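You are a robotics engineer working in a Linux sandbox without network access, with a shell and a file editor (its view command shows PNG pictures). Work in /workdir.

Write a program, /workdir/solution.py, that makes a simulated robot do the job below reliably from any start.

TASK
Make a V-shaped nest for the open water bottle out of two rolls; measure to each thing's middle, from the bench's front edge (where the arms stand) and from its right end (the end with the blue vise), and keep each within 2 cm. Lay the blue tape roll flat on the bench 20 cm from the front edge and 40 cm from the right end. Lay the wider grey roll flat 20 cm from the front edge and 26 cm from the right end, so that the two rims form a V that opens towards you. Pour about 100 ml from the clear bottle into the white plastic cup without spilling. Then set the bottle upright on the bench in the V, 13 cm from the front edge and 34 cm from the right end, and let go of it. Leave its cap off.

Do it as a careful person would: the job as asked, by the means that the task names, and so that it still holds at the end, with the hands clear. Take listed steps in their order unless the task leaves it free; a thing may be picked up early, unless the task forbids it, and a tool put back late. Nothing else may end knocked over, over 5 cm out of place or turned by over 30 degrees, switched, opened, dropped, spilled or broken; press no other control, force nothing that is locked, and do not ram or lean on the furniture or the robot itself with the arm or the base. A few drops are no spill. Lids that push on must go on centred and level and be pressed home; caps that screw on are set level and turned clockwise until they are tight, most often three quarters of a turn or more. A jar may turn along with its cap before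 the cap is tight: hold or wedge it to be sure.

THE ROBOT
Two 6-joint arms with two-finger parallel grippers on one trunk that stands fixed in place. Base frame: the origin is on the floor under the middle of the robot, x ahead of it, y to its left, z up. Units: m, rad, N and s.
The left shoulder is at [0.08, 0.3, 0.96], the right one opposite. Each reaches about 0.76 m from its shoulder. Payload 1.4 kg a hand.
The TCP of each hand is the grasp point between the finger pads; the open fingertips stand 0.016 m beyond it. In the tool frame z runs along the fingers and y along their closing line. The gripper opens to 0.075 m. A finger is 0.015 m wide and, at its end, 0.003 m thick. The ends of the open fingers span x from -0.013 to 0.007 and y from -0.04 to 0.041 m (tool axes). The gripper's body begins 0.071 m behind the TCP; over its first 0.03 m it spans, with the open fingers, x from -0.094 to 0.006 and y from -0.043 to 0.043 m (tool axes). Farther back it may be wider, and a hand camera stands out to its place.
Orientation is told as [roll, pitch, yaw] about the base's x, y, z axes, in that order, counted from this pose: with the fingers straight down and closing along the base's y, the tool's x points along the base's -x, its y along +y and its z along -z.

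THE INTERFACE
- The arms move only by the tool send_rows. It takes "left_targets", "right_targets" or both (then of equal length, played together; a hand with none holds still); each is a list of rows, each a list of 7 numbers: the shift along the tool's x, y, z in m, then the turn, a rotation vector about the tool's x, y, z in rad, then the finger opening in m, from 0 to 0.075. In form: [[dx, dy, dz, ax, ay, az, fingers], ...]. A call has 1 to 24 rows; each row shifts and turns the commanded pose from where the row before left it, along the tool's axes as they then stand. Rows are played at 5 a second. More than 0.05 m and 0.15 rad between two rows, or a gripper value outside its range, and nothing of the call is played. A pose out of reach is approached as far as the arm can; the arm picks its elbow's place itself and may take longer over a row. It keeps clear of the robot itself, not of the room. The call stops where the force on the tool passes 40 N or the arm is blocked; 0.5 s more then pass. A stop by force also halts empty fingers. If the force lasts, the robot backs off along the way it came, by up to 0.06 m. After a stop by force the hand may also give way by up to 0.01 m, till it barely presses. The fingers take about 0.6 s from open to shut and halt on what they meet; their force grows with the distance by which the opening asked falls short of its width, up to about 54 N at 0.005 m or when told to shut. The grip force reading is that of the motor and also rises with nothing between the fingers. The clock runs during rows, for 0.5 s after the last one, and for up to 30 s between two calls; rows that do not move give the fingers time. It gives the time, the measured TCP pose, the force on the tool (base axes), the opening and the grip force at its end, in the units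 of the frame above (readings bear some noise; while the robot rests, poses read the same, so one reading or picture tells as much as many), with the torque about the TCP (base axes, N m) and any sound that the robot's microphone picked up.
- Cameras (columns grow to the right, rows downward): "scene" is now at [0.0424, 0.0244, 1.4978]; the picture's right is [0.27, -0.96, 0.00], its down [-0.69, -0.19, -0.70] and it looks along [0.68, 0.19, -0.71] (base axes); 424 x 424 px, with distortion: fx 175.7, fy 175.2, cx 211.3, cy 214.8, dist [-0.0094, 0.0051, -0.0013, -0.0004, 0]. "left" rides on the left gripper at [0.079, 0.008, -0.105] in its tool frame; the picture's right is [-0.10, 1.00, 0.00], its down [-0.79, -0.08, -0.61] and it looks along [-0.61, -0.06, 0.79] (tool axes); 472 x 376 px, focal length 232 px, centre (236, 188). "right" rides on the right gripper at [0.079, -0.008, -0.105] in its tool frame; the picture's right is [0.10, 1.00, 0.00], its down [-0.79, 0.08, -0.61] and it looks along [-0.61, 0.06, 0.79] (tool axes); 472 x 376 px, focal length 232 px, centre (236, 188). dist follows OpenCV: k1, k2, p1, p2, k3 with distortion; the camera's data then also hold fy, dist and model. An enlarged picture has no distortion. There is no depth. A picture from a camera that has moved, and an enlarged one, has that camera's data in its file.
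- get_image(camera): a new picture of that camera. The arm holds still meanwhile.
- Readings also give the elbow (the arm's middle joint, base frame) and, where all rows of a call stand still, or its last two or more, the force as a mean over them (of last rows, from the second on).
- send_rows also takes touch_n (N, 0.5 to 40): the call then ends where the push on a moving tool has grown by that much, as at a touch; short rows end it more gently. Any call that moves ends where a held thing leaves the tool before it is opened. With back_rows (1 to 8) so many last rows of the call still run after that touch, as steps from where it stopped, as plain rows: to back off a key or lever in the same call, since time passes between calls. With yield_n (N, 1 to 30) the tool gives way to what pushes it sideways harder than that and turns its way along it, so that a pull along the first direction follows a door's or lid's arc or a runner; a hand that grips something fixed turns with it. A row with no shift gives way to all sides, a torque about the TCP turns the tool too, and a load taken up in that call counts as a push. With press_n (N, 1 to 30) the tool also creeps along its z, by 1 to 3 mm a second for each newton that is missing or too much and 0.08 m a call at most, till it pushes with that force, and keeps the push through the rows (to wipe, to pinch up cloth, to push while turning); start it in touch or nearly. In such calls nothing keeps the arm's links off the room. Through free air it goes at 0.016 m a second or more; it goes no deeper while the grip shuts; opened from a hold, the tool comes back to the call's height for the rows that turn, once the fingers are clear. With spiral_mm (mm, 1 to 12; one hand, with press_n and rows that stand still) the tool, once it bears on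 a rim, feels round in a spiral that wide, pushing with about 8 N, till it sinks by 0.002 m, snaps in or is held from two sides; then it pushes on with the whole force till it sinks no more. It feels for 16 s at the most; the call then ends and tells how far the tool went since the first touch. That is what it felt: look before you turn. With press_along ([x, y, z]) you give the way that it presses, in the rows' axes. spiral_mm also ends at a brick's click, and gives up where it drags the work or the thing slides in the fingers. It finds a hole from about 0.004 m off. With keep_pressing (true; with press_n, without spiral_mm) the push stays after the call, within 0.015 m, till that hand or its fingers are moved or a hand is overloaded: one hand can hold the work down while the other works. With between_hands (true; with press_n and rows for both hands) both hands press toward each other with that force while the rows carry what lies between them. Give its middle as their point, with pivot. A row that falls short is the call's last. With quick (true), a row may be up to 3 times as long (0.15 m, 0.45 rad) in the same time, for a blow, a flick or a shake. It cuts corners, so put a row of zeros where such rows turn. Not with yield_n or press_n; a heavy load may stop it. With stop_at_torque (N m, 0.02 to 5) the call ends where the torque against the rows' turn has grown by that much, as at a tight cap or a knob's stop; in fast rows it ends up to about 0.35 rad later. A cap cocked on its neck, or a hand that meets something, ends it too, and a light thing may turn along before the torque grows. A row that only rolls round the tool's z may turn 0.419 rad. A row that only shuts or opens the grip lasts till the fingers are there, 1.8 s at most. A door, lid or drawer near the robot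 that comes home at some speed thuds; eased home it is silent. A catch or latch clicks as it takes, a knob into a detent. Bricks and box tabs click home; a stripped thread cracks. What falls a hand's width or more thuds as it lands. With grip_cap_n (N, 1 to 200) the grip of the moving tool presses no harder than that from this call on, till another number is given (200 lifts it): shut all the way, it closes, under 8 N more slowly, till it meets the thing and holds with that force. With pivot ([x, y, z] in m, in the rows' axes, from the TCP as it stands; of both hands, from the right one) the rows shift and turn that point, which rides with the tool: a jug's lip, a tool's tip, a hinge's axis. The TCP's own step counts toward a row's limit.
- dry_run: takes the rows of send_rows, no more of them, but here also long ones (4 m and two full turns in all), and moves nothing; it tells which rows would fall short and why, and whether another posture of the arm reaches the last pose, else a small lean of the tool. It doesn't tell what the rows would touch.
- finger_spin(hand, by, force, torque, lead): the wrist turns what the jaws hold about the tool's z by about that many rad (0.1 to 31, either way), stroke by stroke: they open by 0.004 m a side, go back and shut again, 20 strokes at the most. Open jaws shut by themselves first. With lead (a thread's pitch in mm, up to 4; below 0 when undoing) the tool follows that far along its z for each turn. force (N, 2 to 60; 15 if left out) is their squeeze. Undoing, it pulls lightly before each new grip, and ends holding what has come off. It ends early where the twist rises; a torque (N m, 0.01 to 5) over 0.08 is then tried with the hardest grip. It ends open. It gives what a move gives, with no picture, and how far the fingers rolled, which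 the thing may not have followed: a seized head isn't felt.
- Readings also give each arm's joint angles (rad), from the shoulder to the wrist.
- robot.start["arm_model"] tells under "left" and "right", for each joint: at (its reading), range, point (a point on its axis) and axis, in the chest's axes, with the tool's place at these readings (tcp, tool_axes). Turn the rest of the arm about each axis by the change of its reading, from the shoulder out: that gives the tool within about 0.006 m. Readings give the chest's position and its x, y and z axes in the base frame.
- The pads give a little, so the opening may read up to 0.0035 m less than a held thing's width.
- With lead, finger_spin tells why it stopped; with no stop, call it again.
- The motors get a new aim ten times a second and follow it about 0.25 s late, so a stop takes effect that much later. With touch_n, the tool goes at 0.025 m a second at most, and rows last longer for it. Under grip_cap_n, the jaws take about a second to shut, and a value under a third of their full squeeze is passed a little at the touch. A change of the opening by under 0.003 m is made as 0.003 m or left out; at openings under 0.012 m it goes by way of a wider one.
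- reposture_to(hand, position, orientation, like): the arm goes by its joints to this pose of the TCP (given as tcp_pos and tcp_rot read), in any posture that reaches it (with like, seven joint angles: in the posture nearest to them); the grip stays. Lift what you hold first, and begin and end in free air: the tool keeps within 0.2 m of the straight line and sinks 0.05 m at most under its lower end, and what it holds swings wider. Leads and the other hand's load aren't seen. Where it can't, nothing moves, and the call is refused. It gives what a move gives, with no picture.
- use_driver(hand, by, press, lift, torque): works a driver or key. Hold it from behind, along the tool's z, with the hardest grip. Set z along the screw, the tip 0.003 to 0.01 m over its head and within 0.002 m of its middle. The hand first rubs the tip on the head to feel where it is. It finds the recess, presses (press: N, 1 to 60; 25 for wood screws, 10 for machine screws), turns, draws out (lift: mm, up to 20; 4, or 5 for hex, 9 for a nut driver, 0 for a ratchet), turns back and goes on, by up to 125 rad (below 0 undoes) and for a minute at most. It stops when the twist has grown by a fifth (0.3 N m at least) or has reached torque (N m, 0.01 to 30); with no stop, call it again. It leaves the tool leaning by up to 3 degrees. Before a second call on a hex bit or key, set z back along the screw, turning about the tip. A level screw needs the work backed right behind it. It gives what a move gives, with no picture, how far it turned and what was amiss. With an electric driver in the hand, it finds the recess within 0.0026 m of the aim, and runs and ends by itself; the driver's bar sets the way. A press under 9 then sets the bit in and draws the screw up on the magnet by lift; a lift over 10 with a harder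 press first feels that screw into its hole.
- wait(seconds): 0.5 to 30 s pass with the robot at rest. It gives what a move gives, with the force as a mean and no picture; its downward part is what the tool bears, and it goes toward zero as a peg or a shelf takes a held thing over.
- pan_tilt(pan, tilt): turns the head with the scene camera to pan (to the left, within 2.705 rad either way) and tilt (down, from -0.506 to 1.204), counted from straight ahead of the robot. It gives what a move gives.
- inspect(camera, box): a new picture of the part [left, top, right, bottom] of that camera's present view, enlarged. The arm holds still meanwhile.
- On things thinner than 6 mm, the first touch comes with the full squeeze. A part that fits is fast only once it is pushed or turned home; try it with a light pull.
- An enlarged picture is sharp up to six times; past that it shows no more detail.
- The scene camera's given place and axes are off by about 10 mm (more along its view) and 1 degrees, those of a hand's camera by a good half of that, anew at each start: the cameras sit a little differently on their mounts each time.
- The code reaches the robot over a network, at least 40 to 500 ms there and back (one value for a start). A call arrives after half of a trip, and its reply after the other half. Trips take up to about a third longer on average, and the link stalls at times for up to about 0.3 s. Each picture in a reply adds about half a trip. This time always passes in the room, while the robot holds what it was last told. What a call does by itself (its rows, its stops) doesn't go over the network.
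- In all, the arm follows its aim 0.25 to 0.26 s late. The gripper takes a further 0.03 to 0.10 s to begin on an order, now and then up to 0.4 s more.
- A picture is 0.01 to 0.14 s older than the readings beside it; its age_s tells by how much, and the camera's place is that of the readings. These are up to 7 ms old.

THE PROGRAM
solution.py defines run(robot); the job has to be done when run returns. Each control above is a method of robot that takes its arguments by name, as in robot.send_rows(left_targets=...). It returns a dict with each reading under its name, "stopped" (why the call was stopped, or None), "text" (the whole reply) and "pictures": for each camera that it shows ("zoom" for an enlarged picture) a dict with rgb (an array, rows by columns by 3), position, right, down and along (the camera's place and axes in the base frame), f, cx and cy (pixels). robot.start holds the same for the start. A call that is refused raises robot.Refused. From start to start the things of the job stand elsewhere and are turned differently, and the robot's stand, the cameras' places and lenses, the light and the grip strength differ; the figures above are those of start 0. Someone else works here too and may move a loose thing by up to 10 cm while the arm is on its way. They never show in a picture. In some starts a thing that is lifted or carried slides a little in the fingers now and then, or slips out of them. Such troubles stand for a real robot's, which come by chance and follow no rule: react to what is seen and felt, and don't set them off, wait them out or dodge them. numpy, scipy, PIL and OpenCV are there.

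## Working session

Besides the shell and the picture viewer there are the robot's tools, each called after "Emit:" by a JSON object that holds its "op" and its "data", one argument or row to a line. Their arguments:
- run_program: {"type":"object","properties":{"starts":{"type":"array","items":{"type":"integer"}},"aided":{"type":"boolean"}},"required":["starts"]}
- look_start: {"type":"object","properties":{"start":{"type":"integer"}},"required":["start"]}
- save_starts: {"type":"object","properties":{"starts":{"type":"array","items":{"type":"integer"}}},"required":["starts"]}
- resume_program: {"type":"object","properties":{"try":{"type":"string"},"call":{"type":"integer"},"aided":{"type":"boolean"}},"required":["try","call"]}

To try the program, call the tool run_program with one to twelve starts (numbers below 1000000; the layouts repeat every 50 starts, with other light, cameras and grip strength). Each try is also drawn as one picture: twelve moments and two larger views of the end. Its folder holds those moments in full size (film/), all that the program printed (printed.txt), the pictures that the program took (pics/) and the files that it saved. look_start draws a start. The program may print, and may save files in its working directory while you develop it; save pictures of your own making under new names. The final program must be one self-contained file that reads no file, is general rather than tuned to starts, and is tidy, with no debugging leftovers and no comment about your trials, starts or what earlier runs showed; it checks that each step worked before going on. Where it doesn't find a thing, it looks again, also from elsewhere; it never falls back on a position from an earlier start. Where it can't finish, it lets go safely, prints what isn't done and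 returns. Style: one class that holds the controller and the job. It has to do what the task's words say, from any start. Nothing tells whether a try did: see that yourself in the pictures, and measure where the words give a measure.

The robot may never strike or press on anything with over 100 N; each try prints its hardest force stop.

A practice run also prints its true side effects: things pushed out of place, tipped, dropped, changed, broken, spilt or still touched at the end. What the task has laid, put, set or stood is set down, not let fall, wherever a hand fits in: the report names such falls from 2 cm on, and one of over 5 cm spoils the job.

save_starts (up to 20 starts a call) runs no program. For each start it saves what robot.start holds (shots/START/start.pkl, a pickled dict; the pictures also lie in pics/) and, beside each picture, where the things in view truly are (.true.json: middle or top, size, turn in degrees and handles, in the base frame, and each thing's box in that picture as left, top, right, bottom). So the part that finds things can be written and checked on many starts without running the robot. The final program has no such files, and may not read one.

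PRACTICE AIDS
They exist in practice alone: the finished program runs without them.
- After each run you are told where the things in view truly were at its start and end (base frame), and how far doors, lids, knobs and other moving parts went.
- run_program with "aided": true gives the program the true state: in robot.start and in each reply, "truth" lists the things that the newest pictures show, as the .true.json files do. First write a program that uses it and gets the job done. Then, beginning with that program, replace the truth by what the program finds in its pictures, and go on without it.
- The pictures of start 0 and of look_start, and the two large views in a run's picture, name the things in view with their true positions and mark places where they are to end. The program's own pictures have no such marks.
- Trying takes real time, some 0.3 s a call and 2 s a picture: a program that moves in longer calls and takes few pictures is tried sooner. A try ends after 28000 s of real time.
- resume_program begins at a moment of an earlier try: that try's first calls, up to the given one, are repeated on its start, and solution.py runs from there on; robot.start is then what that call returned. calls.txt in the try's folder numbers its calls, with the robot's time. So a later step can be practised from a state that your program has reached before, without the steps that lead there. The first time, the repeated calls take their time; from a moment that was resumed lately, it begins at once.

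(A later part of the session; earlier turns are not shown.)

```bash
cd /workdir; cat src/c_see.py src/d_plan.py
```

```text
    # ------------------------------------------------------------------ pictures

    def camera_at(self, hand, joints, fault):
        """The place and the axes (right, down, along) of a hand's camera."""
        tcp, axes = self.forward(hand, joints + fault[:6])[:2]
        shift, lens = self.mount[hand]
        return tcp + fault[12:] + axes @ (shift + fault[6:9]), axes @ self.turn(fault[9:12]) @ lens

    @staticmethod
    def project(view, points):
        """The pixels of points; what lies behind the camera falls far outside the picture."""
        local = (points - view.eye) @ view.axes
        return view.centre + view.focal * local[..., :2] / np.maximum(local[..., 2:], 1e-4)

    @staticmethod
    def hand_balls(opening):
        """The balls of the fingers, the palm and the camera, in that order."""
        finger = FINGER_BALLS + [0, opening / 2, 0, 0]
        return np.vstack([finger, finger * [1, -1, 1, 1], PALM_BALLS, CAMERA_BALLS])

    def arm_balls(self, hand, joints, opening):
        """The middles and the radii of balls that fill out the hand and the forearm."""
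        tcp, axes, elbow, wrist = self.forward(hand, joints + self.fault[hand][:6])
        balls = self.hand_balls(opening)
        middles = tcp[..., None, :] + balls[:, :3] @ np.swapaxes(axes, -1, -2)
        forearm = np.linspace(wrist, elbow, 6, axis=-2)
        return (np.concatenate([middles, forearm], -2) + self.fault[hand][12:],
                np.concatenate([balls[:, 3], np.full(6, 0.045)]))

    def photograph(self, hand, blur=1.0):
        """A picture from a hand, with its camera's pose by the readings."""
        picture = self.robot.get_image(camera=hand)["pictures"][hand]
        view = self.prepare(picture, blur)
        view.hand, view.joints, view.close_ups = hand, self.joints(hand), {}
        view.play, view.leeway = np.zeros(6), PLAY_SPREAD
        view.arms = {arm: (self.joints(arm), self.reading[arm + "_gripper_width"]) for arm in HANDS}
        view.eye, view.axes = self.camera_at(hand, view.joints, self.fault[hand])
        self.mask_arms(view)
        grey = cv2.cvtColor(picture["rgb"], cv2.COLOR_RGB2GRAY)
        spots, looks = cv2.SIFT_create(contrastThreshold=0.02).detectAndCompute(
            grey, view.free.astype(np.uint8))
        view.spots = np.array([spot.pt for spot in spots]).reshape(-1, 2) - 0.25
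        view.looks = np.sqrt(looks / looks.sum(1, keepdims=True)) if spots else np.zeros((0, 128))
        return view

    def close_up(self, view, name):
        """An enlarged picture of a thing, taken while the camera is still where it took the view."""
        pixels = self.project(view, self.outline(name, self.place[name], view.eye, 24)[0])
        frame = np.array(view.free.shape[::-1])
        size = frame * np.clip(1.25 * (np.ptp(pixels, axis=0) / frame).max(), 1 / 6, 1)
        corner = np.clip((pixels.min(0) + pixels.max(0) - size) / 2, 0, frame - size)
        box = np.concatenate([corner, corner + size]).astype(int).tolist()
        close = self.prepare(self.robot.inspect(camera=view.hand, box=box)["pictures"]["zoom"])
        grid = np.stack(np.indices(close.grain.shape)[::-1], -1)
        close.free = self.lookup(view.free, view.centre + (grid - close.centre) * view.focal / close.focal)
        close.free[[0, -1]] = close.free[:, [0, -1]] = False
        close.eye, close.axes = view.eye, view.axes
        return close

    @staticmethod
    def prepare(picture, blur=1.0):
        """A smoothed picture, and the direction of its edges as a doubled angle."""
        image = cv2.GaussianBlur(picture["rgb"].astype(np.float32), (0, 0), 0.7)
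        slope = (cv2.Sobel(image, -1, 1, 0) + 1j * cv2.Sobel(image, -1, 0, 1)) / 8
        square = ndimage.gaussian_filter((slope ** 2).sum(2), blur)
        power = ndimage.gaussian_filter((np.abs(slope) ** 2).sum(2), blur)
        return SimpleNamespace(image=image, grain=square / (power + 25.0 / blur), focal=picture["f"],
                               centre=np.array([picture["cx"], picture["cy"]]))

    def mask_arms(self, view):
        """Mark the pixels that neither arm covers."""
        free = np.ones(view.image.shape[:2], np.uint8)
        for hand, (joints, opening) in view.arms.items():
            middles, radii = self.arm_balls(hand, joints, opening)
            count = 2 * len(FINGER_BALLS) if hand == view.hand else None
            depths = (middles - view.eye) @ view.axes[:, 2]
            for pixel, depth, radius in list(zip(self.project(view, middles), depths, radii))[:count]:
                if depth > 0.03:
                    cv2.circle(free, tuple(map(int, pixel)), int(view.focal * radius / depth) + 3, 0, -1)
        free[[0, 1, -2, -1]] = free[:, [0, 1, -2, -1]] = free[275:, 75:-75] = 0
        view.free = free > 0

    @staticmethod
    def lookup(table, pixels):
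        """The entries of a picture-shaped table at pixels, from its border where they miss it."""
        columns, rows = np.moveaxis(np.rint(pixels), -1, 0)
        return table[np.clip(rows, 0, table.shape[0] - 1).astype(int),
                     np.clip(columns, 0, table.shape[1] - 1).astype(int)]

    def unhidden(self, eye, points, but=()):
        """Which points none of the known things hides from the eye."""
        seen = np.ones(points.shape[:-1], bool)
        ray = eye - points
        for name, place in self.place.items():
            if name not in but:
                top = np.clip((BENCH_Z + HEIGHT[name] - points[..., 2]) / ray[..., 2], 0, 1)
                top[ray[..., 2] < 0] = 1
                apart = place - points[..., :2]
                share = np.clip((apart * ray[..., :2]).sum(-1) / (ray[..., :2] ** 2).sum(-1), 0, top)
                miss = np.linalg.norm(apart - share[..., None] * ray[..., :2], axis=-1)
                seen &= (top == 0) | (miss > RADIUS[name] + 0.003)
        return seen

    def fingertips(self, views):
        """Where the open fingers end in one hand's pictures, as (tool points, pixels)."""
        bright = np.log(np.max([view.image.max(2) for view in views], axis=0) + 20)
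        shift, lens = self.mount[views[0].hand]
        camera = SimpleNamespace(eye=shift, axes=lens, focal=views[0].focal, centre=views[0].centre)
        tips, pixels = [], []
        for side in (1, -1):
            wedge = np.array([[-0.001, 0.0, 0.016], [-0.001, 0.002, 0.016], [0.007, 0.008, -0.015],
                              [-0.028, 0.0, -0.015]])
            wedge = (wedge + [0, OPEN / 2, 0]) * [1, side, 1]
            corners = self.project(camera, wedge)
            column, row = corners[0].astype(int)
            pattern = np.full((29, 29), 255, np.uint8)
            cv2.fillConvexPoly(pattern, np.int32((corners - [column - 14, row - 8]) * 16), 0, cv2.LINE_AA, 4)
            fit = cv2.matchTemplate(bright[row - 38:row + 51, column - 44:column + 45],
                                    np.float32(pattern), cv2.TM_CCOEFF_NORMED)
            _, best, _, at = cv2.minMaxLoc(cv2.resize(fit, None, fx=5, fy=5, interpolation=cv2.INTER_CUBIC))
            if best > 0.7:
                tips.append([0.003, side * OPEN / 2, 0.018])
                pixels.append(corners[0] + (np.array(at) - 2) / 5 - 30)
        return np.reshape(tips, (-1, 3)), np.reshape(pixels, (-1, 2))

    # ------------------------------------------------------------------ outlines

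    @staticmethod
    def outline(name, places, eye, count):
        """Points on the edges that a thing shows to the eye, and the edges' directions there."""
        toward = eye[:2] - places
        bearing = np.arctan2(toward[..., 1:], toward[..., :1])
        distance = np.linalg.norm(toward, axis=-1, keepdims=True)
        parts = []
        for radius, height, whole in CIRCLES[name]:
            whole = whole and eye[2] > BENCH_Z + height + 0.01
            share = np.linspace(-1, 1, count if whole else count // 2, endpoint=False) + 1 / count
            angle = bearing + share * (np.pi if whole else 1.3)
            parts.append(np.broadcast_arrays(angle, radius, height, 0.0, 1.0, 0.0))
        for low_radius, low, high_radius, high in FLANKS[name]:
            share = np.linspace(0.1, 0.9, max(2, int(count * (high - low) / 0.3)))
            radius = low_radius + share * (high_radius - low_radius)
            for side in (1, -1):
                angle = bearing + side * np.arccos(np.minimum(radius / distance, 1))
                parts.append(np.broadcast_arrays(angle, radius, low + share * (high - low),
                                                 (high_radius - low_radius) / (high - low), 0.0, 1.0))
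        angle, radius, height, flare, around, up = np.concatenate(parts, axis=-1)
        cos, sin = np.cos(angle), np.sin(angle)
        return (np.stack([places[..., :1] + radius * cos, places[..., 1:] + radius * sin,
                          BENCH_Z + height], -1),
                np.stack([flare * cos - around * sin, flare * sin + around * cos, up], -1))

    def on_bench(self, measures, bench=None):
        """Base-frame places for distances from the front edge and from the right end."""
        front, end, skew = self.bench if bench is None else bench
        return [front, end] + np.asarray(measures) @ self.about(EZ, skew)[:2, :2].T

    @staticmethod
    def raised(places, height=0.0):
        places = np.asarray(places)
        return np.concatenate([places, np.full(places.shape[:-1] + (1,), BENCH_Z + height)], -1)

    def agreement(self, view, points, directions, but=()):
        """How well the picture's edges run along an outline at each point, and which show."""
        pixels = self.project(view, points)
        along = (self.project(view, points + 1e-4 * directions) - pixels) @ [1, 1j]
        seen = self.lookup(view.free, pixels) & self.unhidden(view.eye, points, but)
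        across = -along.conj() / (along + 1e-12)
        return (self.lookup(view.grain, pixels) * across).real * seen, seen

    def search(self, name, views, middle, reach, step, but=()):
        """The place within `reach` of `middle` that best fits a thing's outline, and how well."""
        offsets = [np.arange(-half, half + step / 2, step) for half in np.broadcast_to(reach, 2)]
        places = middle + np.stack(np.meshgrid(*offsets, indexing="ij"), -1)
        total = weight = 0.0
        for view in views:
            fit, seen = self.agreement(view, *self.outline(name, places, view.eye, 24), (name, *but))
            total = total + fit.mean(-1)
            weight = weight + seen.mean(-1)
        score = total / np.maximum(weight, 0.4 * len(views))
        best = np.unravel_index(score.argmax(), score.shape)
        return places[best], score[best]

    def edge_points(self, view, points, directions, but, reach):
        """For the outline's points that show: the nearest strong edge's pixel and its normal."""
        pixels = self.project(view, points)
        along = self.project(view, points + 1e-4 * directions) - pixels
        normals = along[:, ::-1] * [-1, 1] / (np.linalg.norm(along, axis=1, keepdims=True) + 1e-12)
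        offsets = np.arange(-reach - 0.5, reach + 0.6, 0.25)
        probes = pixels[:, None] + offsets[:, None] * normals[:, None]
        profile = cv2.remap(view.image, np.float32(probes), None, cv2.INTER_CUBIC)
        strength = np.linalg.norm(profile[:, 4:] - profile[:, :-4], axis=2)
        offsets = offsets[2:-2]
        peaks = strength == ndimage.maximum_filter1d(strength, 5, axis=1)
        best = (peaks * np.sqrt(strength) * np.exp(-(offsets / reach) ** 2)).argmax(1)
        inner, each = np.clip(best, 1, len(offsets) - 2), np.arange(len(points))
        before, peak, after = (strength[each, inner + step] for step in (-1, 0, 1))
        fine = offsets[inner] + 0.125 * (after - before) / (2 * peak - before - after + 1e-6)
        good = ((best == inner) & (peak > 6) & self.lookup(view.free, pixels)
                & self.unhidden(view.eye, points, but))
        return good, pixels + fine[:, None] * normals, normals

    def gather_edges(self, views, names, reach):
        """Edges of the bench and the named things: view, owner, point on it, pixel and normal."""
        found = [np.zeros((0, 9))]
        for index, view in enumerate(views):
            for owner, name in enumerate(names):
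                close = view.close_ups.get(name, view)
                close.eye, close.axes, zoom = view.eye, view.axes, close.focal / view.focal
                points, directions = self.outline(name, self.place[name], view.eye, 48)
                good, pixels, normals = self.edge_points(close, points, directions, (name,),
                                                         reach * zoom ** 0.6)
                pixels = view.centre + (pixels - close.centre) / zoom
                points[:, :2] -= self.place[name]
                found.append(np.c_[np.tile([index, owner], (len(good), 1)), points, pixels, normals][good])
            for axis, length in enumerate((0.5, 0.9) if len(views) > 1 else ()):
                measures = np.outer(np.arange(0.01, length, 0.015), np.eye(2)[axis])
                good, pixels, normals = self.edge_points(
                    view, self.raised(self.on_bench(measures)), np.eye(3)[axis], (), reach)
                found.append(np.c_[np.tile([index, -1], (len(good), 1)), self.raised(measures),
                                   pixels, normals][good])
        found = np.vstack(found)
        return found[:, 0].astype(int), found[:, 1].astype(int), found[:, 2:5], found[:, 5:7], found[:, 7:]

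    # ------------------------------------------------------------------ calibration

    @staticmethod
    def pair_up(looks, others):
        """Indices of the spots in two sets that look like each other and like no third."""
        if min(len(looks), len(others)) < 2:
            return np.zeros(0, int), np.zeros(0, int)
        unlike = 1 - looks @ others.T
        best = unlike.argmin(1)
        first, second = np.partition(unlike, 1, axis=1)[:, :2].T
        good = (first < 0.56 * second) & (unlike.argmin(0)[best] == np.arange(len(best)))
        return np.flatnonzero(good), best[good]

    def track(self, views):
        """Landmarks that three views or more show: for each sighting its view, spot and landmark."""
        starts = np.cumsum([0] + [len(view.spots) for view in views])
        links = [np.zeros((2, 0), int)]
        for i, one in enumerate(views):
            for k, two in enumerate(views[:i]):
                ours, theirs = self.pair_up(one.looks, two.looks)
                if len(ours) >= 15:
                    _, good = cv2.findEssentialMat(one.spots[ours], two.spots[theirs], one.focal,
                                                   tuple(one.centre), cv2.RANSAC, 0.999, 1.0)
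                    if good is not None and (good > 0).sum() >= 15:
                        links.append(np.array([starts[i] + ours, starts[k] + theirs])[:, good[:, 0] > 0])
        links = np.hstack(links)
        graph = sparse.coo_matrix((np.ones(links.shape[1]), tuple(links)), (starts[-1],) * 2)
< truncated lines 252-464 >
...andom.normal(0, 0.25, (60, 6)) for centre in (start, middle, goal)]])
        vias = vias[self.ease(vias) > -0.1]
        paths = np.concatenate([np.linspace(start, vias, 12, axis=1), np.linspace(vias, goal, 12, axis=1)], 1)
        tcp = self.forward(hand, paths)[0]
        from_ends = [np.linalg.norm(tcp - tcp[:, end, None], axis=2) for end in (0, -1)]
        room = self.airspace(hand, paths, other)
        wanted = np.minimum(np.minimum(room[:, :1] + from_ends[0] / 5, room[:, -1:] + from_ends[1] / 5), 0.04)
        lack = (wanted - room).max(1)
        if lack.min() > 0.02:
            raise RuntimeError("there is no free way for the %s hand" % hand)
        return vias[(np.linalg.norm(np.diff(paths, axis=1), axis=2).sum(1) + 300 * lack).argmin()]

    def station(self, hand, points, name, busy, grip, steep):
        """A posture whose camera sees the points past the other arm, which will pass the `busy`
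        postures and end in the last one. `steep` is the least sine of the line of sight."""
        joints = np.vstack([self.aim[hand], self.postures(hand, 30000)])
        liking = np.ones(len(joints))
        liking[:1 + len(SURVEY)] = [1.3] + [1.4] * len(SURVEY)
        eyes, axes = self.camera_at(hand, joints, self.fault[hand])
        rays = points.mean(0) - eyes
        distance = np.linalg.norm(rays, axis=1)
        right, down, along = np.einsum("ni,nij->jn", rays, axes)
        keep = np.flatnonzero((np.abs(right) < 0.75 * along) & (np.abs(down / along + 0.33) < 0.27)
                              & (along > 0) & (-rays[:, 2] > steep * distance) & (distance > 0.22))
        keep = keep[self.airspace(hand, joints[keep], busy) > 0.04]
        middles, radii = self.arm_balls(grip.hand, busy[-1], HOLDS[grip.name].opening)
        if name != grip.name:
            middles, radii = map(np.concatenate, zip((middles, radii), self.bottle_balls(grip, busy[-1])))
        landmarks = self.landmarks[np.unique(self.looks[1])]
        scores = []
        for index in keep:
            sight = eyes[index] - points
            share = np.clip(((middles[:, None] - points) * sight).sum(2) / (sight ** 2).sum(1), 0, 1)
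            clear = np.linalg.norm(points + share[..., None] * sight - middles[:, None], axis=2) > radii[:, None]
            seen = clear.all(0) & self.unhidden(eyes[index], points, (name, grip.name))
            local = self.rays_to(landmarks, eyes[index]) @ axes[index]
            marks = (np.abs(local[:, :2] + [0, 0.2] * local[:, 2:]) < [1.0, 0.6] * local[:, 2:]).all(1).mean()
            scores.append(liking[index] * seen.mean() ** 2 * min(0.1 + marks, 0.4) / (distance[index] + 0.1))
        if not np.any(scores):
            raise RuntimeError("the %s camera gets no view of the %s" % (hand, name))
        note("station", hand, keep[np.argmax(scores)], max(scores), distance[keep[np.argmax(scores)]])
        return joints[keep[np.argmax(scores)]]

    @staticmethod
    def grip_offset(name, pitch, side):
        """Where the TCP is from the middle of a thing's foot: ahead, to the left and up."""
        hold, sin, cos = HOLDS[name], np.sin(pitch), np.cos(pitch)
        if name == "bottle":  # as low as the camera under the hand allows
            return np.array([0.0, 0.0, max(0.075, 0.04 + 0.082 * sin - 0.11 * cos)])
        depth = min(hold.depth, (hold.chord - 0.02 * cos) * cos / sin)
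        return np.array([depth * sin / cos / 2 - 0.003 * cos - 0.016 * sin, side * hold.wall,
                         HEIGHT[name] - depth + 0.016 * cos + 0.007 * sin])

    def grips(self, name):
        """The ways to hold a thing, each with a cost."""
        hold = HOLDS[name]
        for hand, turn, side in product(HANDS, np.radians(range(-60, 61, 12)), (1, -1) if hold.wall else (0,)):
            for rank, pitch in enumerate(np.radians(hold.pitches)):
                yield SimpleNamespace(name=name, hand=hand, turn=turn, pitch=pitch, origin=self.place[name],
                                      offset=self.grip_offset(name, pitch, side),
                                      cost=0.1 * rank + 0.03 * rank ** 2 + 0.8 * abs(turn))

    def holding(self, grip, places, lift=0.0, back=0.0, tilt=0.0):
        """The postures that hold a thing at these places, or stand back from that.

        The tool swings with the arm, save with the cup, which must not be turned. A tilt turns it
        about the level line through the TCP that points ahead."""
        places, lift, back = np.asarray(places), np.asarray(lift)[..., None], np.asarray(back)[..., None]
        level = self.about(EZ, self.heading(grip, places))
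        tcp = self.raised(places) + level @ grip.offset + lift * EZ - back * level[..., 0]
        axes = level @ self.about(EX, tilt) @ self.attitude(0.0, grip.pitch)
        return self.joints_for(grip.hand, tcp, axes)

    @staticmethod
    def heading(grip, places):
        x, y = np.moveaxis((grip.origin if grip.name == "cup" else places) - BASE[grip.hand][:2], -1, 0)
        return np.arctan2(y, x) + grip.turn

    def way_in(self, grip, place, stages=np.linspace(0, 3, 7)):
        """The postures from the stand-off, at stage 0, to the hold, at stage 3."""
        back, lift = (np.interp(stages, range(4), part) for part in np.transpose(HOLDS[grip.name].way))
        return self.holding(grip, place, lift, back)

    def bottle_balls(self, grip, joints):
        """Balls that fill out the bottle in the hand."""
        tcp, axes = self.pose_at(grip.hand, joints)
        heights, radii = BOTTLE_BALLS.T
        local = (np.outer(heights, EZ) - grip.offset) @ self.attitude(0.0, grip.pitch)
        return tcp[..., None, :] + local @ np.swapaxes(axes, -1, -2), radii

    def strain(self, grip, joints, opening, but):
        """A cost for postures: it grows near things and near the joints' ends, and is infinite there."""
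        room = self.gaps(*self.arm_balls(grip.hand, joints, opening), (grip.name, *but))
        ease = self.ease(joints)
        return np.where((room < ROOM) | (ease < 0), np.inf, np.exp((ROOM - room) / 0.008) * 2 + np.exp(-ease / 0.1))

    def carry_way(self, grip, start, goal, but=()):
        """Places that lead a held thing round the others, just above the bench, and their cost."""
        if np.linalg.norm(goal - start) < 0.02:
            return np.array([start, goal]), 0.0
        corner = goal - 0.01 * np.floor(self.measures(goal) / 0.01)
        places = (corner + 0.01 * np.stack(np.indices((42, 92)), -1)).reshape(-1, 2)
        first, last = (np.linalg.norm(places - end, axis=1).argmin() for end in (start, goal))
        room = self.elbow_room(grip.name, places, but)
        from_ends = np.minimum(*(np.linalg.norm(places - end, axis=1) for end in (start, goal)))
        free = np.flatnonzero(room > np.minimum(from_ends / 2 - 0.008, ROOM))
        cost = np.full(len(places), np.inf)
        cost[free] = 1 + 8 * np.exp(-room[free] / 0.01) + self.strain(
            grip, self.holding(grip, places[free], LIFT), HOLDS[grip.name].width, but)
        free = np.flatnonzero(np.isfinite(cost))
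        one, two = free[cKDTree(places[free]).query_pairs(0.023, output_type="ndarray").T]
        lengths = np.linalg.norm(places[one] - places[two], axis=1) * (cost[one] + cost[two]) / 2
        graph = sparse.csr_matrix((lengths, (one, two)), (len(places),) * 2)
        totals, before = csgraph.dijkstra(graph, False, last, True)
        if np.isinf(totals[first]):
            return None, np.inf
        way = [start]
        node = before[first]
        while node >= 0:
            way.append(places[node])
            node = before[node]
        return np.array(way), totals[first]

    def plan_carry(self, name, goal, but=()):
        """The best grip and way to bring a thing to the goal, if the things in `but` were gone."""
        start, grips, plans = self.place[name], [], []
        if self.elbow_room(name, goal, but) < -0.002:
            return None
        for grip in self.grips(name):
            joints = self.way_in(grip, np.array([[start], [goal]]))
            if self.ease(joints).min() > 0:
                grip.cost += self.strain(grip, joints, HOLDS[name].opening, but).max()
                grips.append(grip)
        for grip in sorted(grips, key=lambda grip: grip.cost)[:12]:
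            if np.isfinite(grip.cost) and len(plans) < 3:
                way, cost = self.carry_way(grip, start, goal, but)
                if way is not None:
                    passes = np.vstack([self.way_in(grip, start), self.holding(grip, way, LIFT),
                                        self.way_in(grip, goal)])
                    plans.append(SimpleNamespace(grip=grip, way=way, passes=passes, cost=grip.cost + cost,
                                                 side=0, finishes=True))
        return min(plans, key=lambda plan: plan.cost, default=None)

    def plan_pour(self, but=()):
        """The best grip and way to bring the bottle beside the cup and tilt it there."""
        start, options, plans = self.place["bottle"], [], []
        for grip in self.grips("bottle"):
            way_in = self.way_in(grip, start)
            if self.ease(way_in).min() > 0:
                grip.cost += self.strain(grip, way_in, OPEN, but).max()
                for side in (1, -1):
                    joints = self.pouring(grip, side, np.radians(np.linspace(0, MOST_TILT, 18)))
                    room = min(self.gaps(*self.bottle_balls(grip, joints), ("bottle", *but)).min(),
                               self.elbow_room("bottle", self.pour_place(grip, side), but))
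                    middles, radii = self.arm_balls(grip.hand, joints, HOLDS["bottle"].width)
                    if min(room, (middles[..., 2] - radii).min() - BENCH_Z) > ROOM:
                        cost = self.strain(grip, joints, HOLDS["bottle"].width, but).max()
                        options.append((grip.cost + cost + (side != SIDE[grip.hand]), grip, side, joints))
        for cost, grip, side, joints in sorted(options, key=lambda option: option[0])[:16]:
            way, length = self.carry_way(grip, start, self.pour_place(grip, side), but)
            if np.isfinite(cost + length):
                passes = np.vstack([self.way_in(grip, start), self.holding(grip, way, LIFT), joints])
                plans.append(SimpleNamespace(grip=grip, way=way, passes=passes, side=side, cost=cost + length,
                                             finishes=self.way_to_nest(grip, way[-1]) is not None))
                if plans[-1].finishes:
                    return plans[-1]
        return plans[0] if plans else None

    def way_to_nest(self, grip, start):
        """The way by which the bottle gets into the V without a change of grip, if there is one."""
        if np.isfinite(self.strain(grip, self.way_in(grip, self.final["bottle"]), OPEN, ()).max()):
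            return self.carry_way(grip, start, self.final["bottle"])[0]
        return None

    def pour_place(self, grip, side):
        """Where the bottle is held to pour: square to the hand's heading, left of the cup for side 1."""
        place, beside = self.place["cup"], [-0.01, side * (HEIGHT["bottle"] - grip.offset[2] + 0.015)]
        for _ in range(5):
            place = self.place["cup"] + self.about(EZ, self.heading(grip, place))[:2, :2] @ beside
        return place

    def pouring(self, grip, side, tilts):
        """The postures that tilt the bottle towards the cup, with its mouth at one height over it."""
        neck = HEIGHT["bottle"] - grip.offset[2]
        lift = np.maximum(MOUTH_HEIGHT - neck * np.cos(tilts), 0.125) - grip.offset[2]
        lift = LIFT + (lift - LIFT) * np.minimum(tilts / 0.25, 1)
        return self.holding(grip, self.pour_place(grip, side), lift, tilt=side * tilts)

    def parkings(self, name, plan):
        """Plans that take a thing out of the way of another plan and off the final places."""
        grip, here = plan.grip, self.place[name]
        places = self.on_bench(np.stack(np.indices((17, 45)), -1).reshape(-1, 2) * 0.02 + 0.05)
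        middles, radii = self.arm_balls(grip.hand, plan.passes, HOLDS[grip.name].opening)
        low = middles[..., 2] - radii < BENCH_Z + HEIGHT[name] + 0.03
        discs = np.vstack([np.c_[middles[low, :2], np.broadcast_to(radii, low.shape)[low]],
                           np.c_[plan.way, np.full(len(plan.way), RADIUS[grip.name])],
                           [[*self.final[other], RADIUS[other]] for other in THINGS]])
        room = (np.linalg.norm(places[:, None] - discs[:, :2], axis=2) - discs[:, 2]).min(1) - RADIUS[name]
        room = np.minimum(room, self.elbow_room(name, places) + 0.01)
        cost = np.linalg.norm(places - here, axis=1) + 0.15 * np.exp(-(room - 0.025) / 0.02)
        cost[(room < 0.02) | (np.linalg.norm(places - here, axis=1) < 0.02)] = np.inf
        for _ in range(12):
            best = cost.argmin()
            parking = np.isfinite(cost[best]) and self.plan_carry(name, places[best])
            if parking:
                parking.finishes = False
                yield parking
            cost[np.linalg.norm(places - places[best], axis=1) < (0.09 if parking else 0.05)] = np.inf

    def arrange(self, fixed):
        """Share out the leeway: the final places, with the `fixed` things left where they are.

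        Gives the places and the least slack that they leave to any limit or between two things.
        """
        anchors = np.array([self.cup_home if name == "cup" else self.goal(name) for name in THINGS])
        limits = np.array([self.cup_leeway if name == "cup" else TOLERANCE for name in THINGS])
        radii, reach, now = (np.array([table[name] for name in THINGS]) for table in (RADIUS, REACH, self.place))
        loose = np.array([name not in fixed for name in THINGS])
        one, two = np.triu_indices(len(THINGS), 1)
        counts = np.concatenate([np.ones_like(loose), loose[one] | loose[two]])

        def laid_out(shares):
            return np.where(loose[:, None], anchors + limits[:, None] * shares.reshape(-1, 2), now)

        def slack(places):
            apart = np.linalg.norm(places[one] - places[two], axis=1) - radii[one] - radii[two]
            return np.concatenate([limits - np.linalg.norm(places - anchors, axis=1), apart])[counts]

        def cost(shares):
            places = laid_out(shares)
            beyond = np.linalg.norm(np.abs(places) - BASE["left"][:2], axis=1) - reach
            return (np.logaddexp.reduce(np.append(-slack(places) / 0.0015, -5.0)) + 0.5 * shares @ shares
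                    + (np.maximum(beyond[loose], 0) ** 2).sum() / 0.002 ** 2)

        tries = [minimize(cost, np.outer(0.8 * (limits > TOLERANCE), way).ravel(), tol=1e-3)
                 for way in ((1, 0), (0, 1), (-1, 0), (0, -1))]
        places = laid_out(min(tries, key=lambda result: result.fun).x)
        return dict(zip(THINGS, places)), slack(places).min()

    def goal(self, name):
        return self.on_bench(np.add(GOALS[name], [LIPPING, 0]))
```

```bash
cd /workdir; sed -n 215,420p src/c_see.py
```

```text
                found.append(np.c_[np.tile([index, owner], (len(good), 1)), points, pixels, normals][good])
            for axis, length in enumerate((0.5, 0.9) if len(views) > 1 else ()):
                measures = np.outer(np.arange(0.01, length, 0.015), np.eye(2)[axis])
                good, pixels, normals = self.edge_points(
                    view, self.raised(self.on_bench(measures)), np.eye(3)[axis], (), reach)
                found.append(np.c_[np.tile([index, -1], (len(good), 1)), self.raised(measures),
                                   pixels, normals][good])
        found = np.vstack(found)
        return found[:, 0].astype(int), found[:, 1].astype(int), found[:, 2:5], found[:, 5:7], found[:, 7:]

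    # ------------------------------------------------------------------ calibration

    @staticmethod
    def pair_up(looks, others):
        """Indices of the spots in two sets that look like each other and like no third."""
        if min(len(looks), len(others)) < 2:
            return np.zeros(0, int), np.zeros(0, int)
        unlike = 1 - looks @ others.T
        best = unlike.argmin(1)
        first, second = np.partition(unlike, 1, axis=1)[:, :2].T
        good = (first < 0.56 * second) & (unlike.argmin(0)[best] == np.arange(len(best)))
        return np.flatnonzero(good), best[good]

    def track(self, views):
        """Landmarks that three views or more show: for each sighting its view, spot and landmark."""
        starts = np.cumsum([0] + [len(view.spots) for view in views])
        links = [np.zeros((2, 0), int)]
        for i, one in enumerate(views):
            for k, two in enumerate(views[:i]):
                ours, theirs = self.pair_up(one.looks, two.looks)
                if len(ours) >= 15:
                    _, good = cv2.findEssentialMat(one.spots[ours], two.spots[theirs], one.focal,
                                                   tuple(one.centre), cv2.RANSAC, 0.999, 1.0)
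                    if good is not None and (good > 0).sum() >= 15:
                        links.append(np.array([starts[i] + ours, starts[k] + theirs])[:, good[:, 0] > 0])
        links = np.hstack(links)
        graph = sparse.coo_matrix((np.ones(links.shape[1]), tuple(links)), (starts[-1],) * 2)
        groups = csgraph.connected_components(graph, directed=False)[1]
        owner = np.repeat(np.arange(len(views)), np.diff(starts))
        sightings = np.bincount(groups)
        distinct = np.bincount(np.unique(np.c_[groups, owner], axis=0)[:, 0])
        keep = np.flatnonzero(((sightings >= 3) & (sightings == distinct))[groups])
        _, first, landmark = np.unique(groups[keep], return_index=True, return_inverse=True)
        spots = np.vstack([view.spots for view in views])[keep]
        self.looks = np.vstack([view.looks for view in views])[keep], landmark
        guesses = np.array([views[index].eye + views[index].axes
                            @ np.append((spot - views[index].centre) / views[index].focal, 1)
                            for index, spot in zip(owner[keep][first], spots[first])]) - ANCHOR
        self.landmarks = np.c_[guesses[:, 1:], np.ones(len(guesses))] / np.maximum(guesses[:, :1], 0.1)
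        return owner[keep], landmark, spots

    @staticmethod
    def rays_to(landmarks, eyes):
        """A landmark is kept as its two slopes and its inverse depth, seen from ANCHOR along x."""
        return np.c_[np.ones(len(landmarks)), landmarks[:, :2]] + landmarks[:, 2:] * (ANCHOR - eyes)

    def adjust(self, views, sightings, names, schedule, tips=None):
        """Fit the cameras' poses and the named things' places to landmarks and edges.

        `names` tells for each thing how far off its place may be. Each round of the schedule gives
        the pixels by which landmarks and edges may be off. With `tips` this is the survey: the
        arms' faults, the bench and the landmarks are fitted too.
        """
        survey = tips is not None
        seen_in, landmark, spots = sightings
        joints = np.array([view.joints for view in views])
        left = np.array([view.hand == "left" for view in views])
        focal, centre = views[0].focal, views[0].centre
        state = np.concatenate([self.fault["left"], self.fault["right"], self.bench,
                                *[self.place[name] for name in names], *[view.play for view in views]])
        spread = np.concatenate([np.tile(FAULT_SPREAD, 2) * survey, np.array([0.1, 0.1, 0.01]) * survey,
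                                 np.repeat(list(names.values()), 2), np.repeat([view.leeway for view in views], 6)])
        places = slice(33, 33 + 2 * len(names))
        expected = np.zeros(len(state))
        expected[30:32], expected[places] = state[30:32], state[places]
        free = np.flatnonzero(spread)

        def cameras(state):
            eyes, axes = np.zeros((len(views), 3)), np.zeros((len(views), 3, 3))
            truly = joints + state[places.stop:].reshape(-1, 6)
            for hand, own, fault in zip(HANDS, (left, ~left), (state[:15], state[15:30])):
                eyes[own], axes[own] = self.camera_at(hand, truly[own], fault)
            return eyes, axes

        def pixels_of(rays, axes):
            local = np.einsum("...i,...ij->...j", rays, axes)
            return centre + focal * local[:, :2] / local[:, 2:]

        def misses(state, landmarks):
            eyes, axes = cameras(state)
            rays = self.rays_to(landmarks[landmark], eyes[seen_in])
            parts = [(pixels_of(rays, axes[seen_in]) - spots).ravel()]
            if edges:
                index, owner, points, pixels, normals = edges
                points = points.copy()
                points[:, :2] += np.append(state[places], [0, 0]).reshape(-1, 2)[owner]
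                points[owner < 0, :2] = self.on_bench(points[owner < 0, :2], state[30:33])
                parts.append(((pixels_of(points - eyes[index], axes[index]) - pixels) * normals).sum(1))
            for hand, fault in zip(HANDS, (state[:15], state[15:30])) if survey else ():
                (shift, lens), (points, pixels) = self.mount[hand], tips[hand]
                parts.append((pixels_of(points - shift - fault[6:9], self.turn(fault[9:12]) @ lens)
                              - pixels).ravel())
            return np.concatenate(parts)

        count = 2 * len(spots)
        for spot_slack, edge_reach in schedule:
            edges = edge_reach and self.gather_edges(views, names, edge_reach)
            miss = misses(state, self.landmarks)
            slopes = np.array([misses(state + nudge, self.landmarks) - miss
                               for nudge in 1e-6 * np.eye(len(state))[free]]).T / 1e-6
            weight = np.full(len(miss), 4.0)
            weight[:count] = np.repeat(4 / (spot_slack ** 2 + (miss[:count].reshape(-1, 2) ** 2).sum(1)), 2)
            if edges:
                part = slice(count, count + len(edges[0]))
                weight[part] = 1 / ((0.2 * edge_reach) ** 2 + miss[part] ** 2)
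            normal = slopes.T @ (weight[:, None] * slopes) + np.diag(spread[free] ** -2.0)
            pull = slopes.T @ (weight * miss) + (state - expected)[free] / spread[free] ** 2
            if survey:
                own = np.array([(misses(state, self.landmarks + nudge) - miss)[:count]
                                for nudge in 1e-6 * np.eye(3)]).T / 1e-6
                columns = 3 * np.repeat(landmark, 2)[:, None] + np.arange(3)
                own = sparse.csr_matrix((own.ravel(), columns.ravel(), 3 * np.arange(count + 1)))
                weighted = own.T @ sparse.diags(weight[:count])
                solve = splu((weighted @ own + 0.1 * sparse.identity(own.shape[1])).tocsc()).solve
                coupling, own_pull = weighted @ slopes[:count], weighted @ miss[:count]
                normal -= coupling.T @ solve(coupling)
                pull -= coupling.T @ solve(own_pull)
            step = -np.linalg.solve(normal, pull)
            if survey:
                self.landmarks -= solve(own_pull + coupling @ step).reshape(-1, 3)
            state[free] += step
            self.fault = {"left": state[:15].copy(), "right": state[15:30].copy()}
            self.bench = state[30:33].copy()
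            self.place.update(zip(names, state[places].reshape(-1, 2).copy()))
            for view, play, eye, axes in zip(views, state[places.stop:].reshape(-1, 6), *cameras(state)):
                view.play, view.eye, view.axes = play.copy(), eye, axes
        return np.linalg.norm(miss[:count].reshape(-1, 2), axis=1)

    def find_bench(self, views):
        """Find the front edge and the right end of the bench, as the lines that fit best."""
        for axis, tries, span in ((0, (0.25, 0.55), (-0.2, 0.4)), (1, (-0.6, -0.1), (0.5, 0.8))):
            across, along = np.meshgrid(np.arange(*tries, 0.002), np.arange(*span, 0.015), indexing="ij")
            points = self.raised(np.stack([along, across] if axis else [across, along], -1))
            fit, seen = np.sum([self.agreement(view, points, np.eye(3)[1 - axis]) for view in views], (0, 3))
            score = fit / np.maximum(seen, 0.2 * len(views) * along.shape[1])
            if score.max() < 0.4:
                raise RuntimeError("the edges of the bench were not found")
            self.bench[axis] = across[score.argmax(), 0]

    def map_clutter(self, views):
        """Map how far each spot of the bench is from stuff that has no part in the job."""
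        measures = np.stack(np.indices(MAP_SHAPE), -1) * MAP_STEP
        points = self.raised(self.on_bench(measures))
        bare = (measures < 0.02).any(-1)
        for view in views:
            pixels = self.project(view, points)
            flat = np.log(cv2.remap(view.image, np.float32(pixels), None, cv2.INTER_LINEAR) + 20)
            detail = np.linalg.norm(cv2.Laplacian(cv2.GaussianBlur(flat, (0, 0), 0.8), -1), axis=2)
            plain = (self.lookup(view.free, pixels) & self.unhidden(view.eye, points)
                     & (ndimage.maximum_filter(detail, 2) < 0.025))
            if plain.any():
                hue = flat[..., ::2] - flat[..., 1:2]
                plain &= np.linalg.norm(hue - np.median(hue[plain], axis=0), axis=2) < 0.25
                bare |= self.large_patches(ndimage.binary_opening(plain, iterations=2), 0.013)
        for name, place in self.place.items():
            bare |= np.linalg.norm(points[..., :2] - place, axis=2) < RADIUS[name] + 0.025
        clutter = self.large_patches(ndimage.binary_opening(~bare, np.ones((7, 7))), 0.005)
        self.clutter = ndimage.distance_transform_edt(~clutter) * MAP_STEP

    @staticmethod
    def large_patches(marked, area):
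        patches = ndimage.label(marked)[0]
        return marked & (np.bincount(patches.ravel())[patches] * MAP_STEP ** 2 > area)

    def sightings_in(self, views):
        """The landmarks of the survey that show in later views, in the form that `track` gives."""
        looks, landmarks = self.looks
        found = [np.zeros((0, 4))]
        for index, view in enumerate(views):
            pixels = self.project(view, view.eye + self.rays_to(self.landmarks, view.eye))[landmarks]
            near = np.abs(view.spots[:, None] - pixels).max(2) < 10
            alike = near * (view.looks @ looks.T)
            good = alike.max(1) > 0.92
            found.append(np.c_[np.full(len(good), index), landmarks[alike.argmax(1)], view.spots][good])
        found = np.vstack(found)
        return found[:, 0].astype(int), found[:, 1].astype(int), found[:, 2:]

    def keep_fixed_landmarks(self, misses):
        """Forget the sightings that fit badly, and those of the things that will be moved."""
        looks, landmarks = self.looks
        points = ANCHOR + self.rays_to(self.landmarks, ANCHOR) / np.maximum(self.landmarks[:, 2:], 1e-3)
        fixed = np.bincount(landmarks, misses < 1) >= 3
        for name, place in self.place.items():
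            fixed &= np.linalg.norm(points[:, :2] - place, axis=1) > RADIUS[name] + 0.03
        keep = fixed[landmarks] & (misses < 1)
        self.looks = looks[keep], landmarks[keep]
```

```bash
cd /workdir; sed -n 1,85p src/d_plan.py; wc -l src/*.py
```

```text
    # ------------------------------------------------------------------ planning

    def measures(self, places):
        """The distances of base-frame places from the front edge and from the right end."""
        return (places - self.bench[:2]) @ self.about(EZ, self.bench[2])[:2, :2]

    def gaps(self, middles, radii, but=()):
        """How far the nearest of some balls is from the clutter and the things on the bench."""
        places, rise = middles[..., :2], middles[..., 2] - BENCH_Z
        aside = self.lookup(self.clutter, self.measures(places)[..., ::-1] / MAP_STEP)
        gap = np.hypot(aside, np.maximum(rise - CLUTTER_HEIGHT, 0))
        for name, place in self.place.items():
            if name not in but:
                aside = np.linalg.norm(places - place, axis=-1) - RADIUS[name]
                apart = np.hypot(np.maximum(aside, 0), np.maximum(rise - HEIGHT[name], 0))
                gap = np.minimum(gap, apart - 0.008 * (name == "bottle"))
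        return (gap - radii).min(-1)

    def elbow_room(self, name, places, but=()):
        """How far a thing that stood at these places would be from all else, and from the edges."""
        measures = self.measures(places)
        room = np.minimum(self.lookup(self.clutter, measures[..., ::-1] / MAP_STEP) + 0.01,
                          measures.min(-1) + RADIUS[name] / 2)
        for other, place in self.place.items():
            if other != name and other not in but:
                room = np.minimum(room, np.linalg.norm(places - place, axis=-1) - RADIUS[other])
        return room - RADIUS[name]

    @staticmethod
    def ease(joints):
        """How far a posture is from the joints' ends, from a straight arm and from a folded one."""
        return (np.minimum(joints - JOINT_MIN, JOINT_MAX - joints) - [0.06, 0.06, 0.15, 0.06, 0.06, 0.06]).min(-1)

    def airspace(self, hand, joints, others):
        """How far an empty hand is from the bench, all on it, the trunk and the other arm's postures."""
        middles, radii = self.arm_balls(hand, joints, OPEN)
        theirs, their_radii = self.arm_balls(OTHER[hand], np.atleast_2d(others), OPEN)
        apart = cKDTree(theirs.reshape(-1, 3)).query(middles, distance_upper_bound=0.25)[0] - their_radii.max()
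        trunk = np.linalg.norm(middles[..., :2], axis=-1) - 0.17
        fixed = np.minimum(np.minimum(apart, trunk), middles[..., 2] - BENCH_Z)
        return np.minimum(self.gaps(middles, radii), (fixed - radii).min(-1))

    def postures(self, hand, count):
        """The survey's postures, followed by random ones."""
        drawn = self.random.uniform([-0.5, -0.8, 0.5, -0.3, -1.3, -1.95], [1.1, 1.0, 2.3, 1.45, 1.3, 1.95], (count, 6))
        return np.vstack([SURVEY, drawn]) * ([-1, 1, 1, 1, -1, -1] if hand == "left" else 1)

    def route(self, hand, goal):
        """A posture by way of which an empty hand gets to the goal through free air."""
        start, other = self.aim[hand], self.aim[OTHER[hand]]
        middle = (start + goal) / 2
        vias = np.vstack([middle, self.postures(hand, 100), *[
            centre + self.random.normal(0, 0.25, (60, 6)) for centre in (start, middle, goal)]])
        vias = vias[self.ease(vias) > -0.1]
        paths = np.concatenate([np.linspace(start, vias, 12, axis=1), np.linspace(vias, goal, 12, axis=1)], 1)
        tcp = self.forward(hand, paths)[0]
        from_ends = [np.linalg.norm(tcp - tcp[:, end, None], axis=2) for end in (0, -1)]
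        room = self.airspace(hand, paths, other)
        wanted = np.minimum(np.minimum(room[:, :1] + from_ends[0] / 5, room[:, -1:] + from_ends[1] / 5), 0.04)
        lack = (wanted - room).max(1)
        if lack.min() > 0.02:
            raise RuntimeError("there is no free way for the %s hand" % hand)
        return vias[(np.linalg.norm(np.diff(paths, axis=1), axis=2).sum(1) + 300 * lack).argmin()]

    def station(self, hand, points, name, busy, grip, steep):
        """A posture whose camera sees the points past the other arm, which will pass the `busy`
        postures and end in the last one. `steep` is the least sine of the line of sight."""
        joints = np.vstack([self.aim[hand], self.postures(hand, 30000)])
        liking = np.ones(len(joints))
        liking[:1 + len(SURVEY)] = [1.3] + [1.4] * len(SURVEY)
        eyes, axes = self.camera_at(hand, joints, self.fault[hand])
        rays = points.mean(0) - eyes
        distance = np.linalg.norm(rays, axis=1)
        right, down, along = np.einsum("ni,nij->jn", rays, axes)
        keep = np.flatnonzero((np.abs(right) < 0.75 * along) & (np.abs(down / along + 0.33) < 0.27)
                              & (along > 0) & (-rays[:, 2] > steep * distance) & (distance > 0.22))
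        keep = keep[self.airspace(hand, joints[keep], busy) > 0.04]
        middles, radii = self.arm_balls(grip.hand, busy[-1], HOLDS[grip.name].opening)
        if name != grip.name:
            middles, radii = map(np.concatenate, zip((middles, radii), self.bottle_balls(grip, busy[-1])))
        landmarks = self.landmarks[np.unique(self.looks[1])]
        scores = []
        for index in keep:
            sight = eyes[index] - points
  121 src/a_head.py
  201 src/b_arm.py
  410 src/c_see.py
  294 src/d_plan.py
  316 src/e_job.py
  116 src/f_pour.py
 1458 total
```

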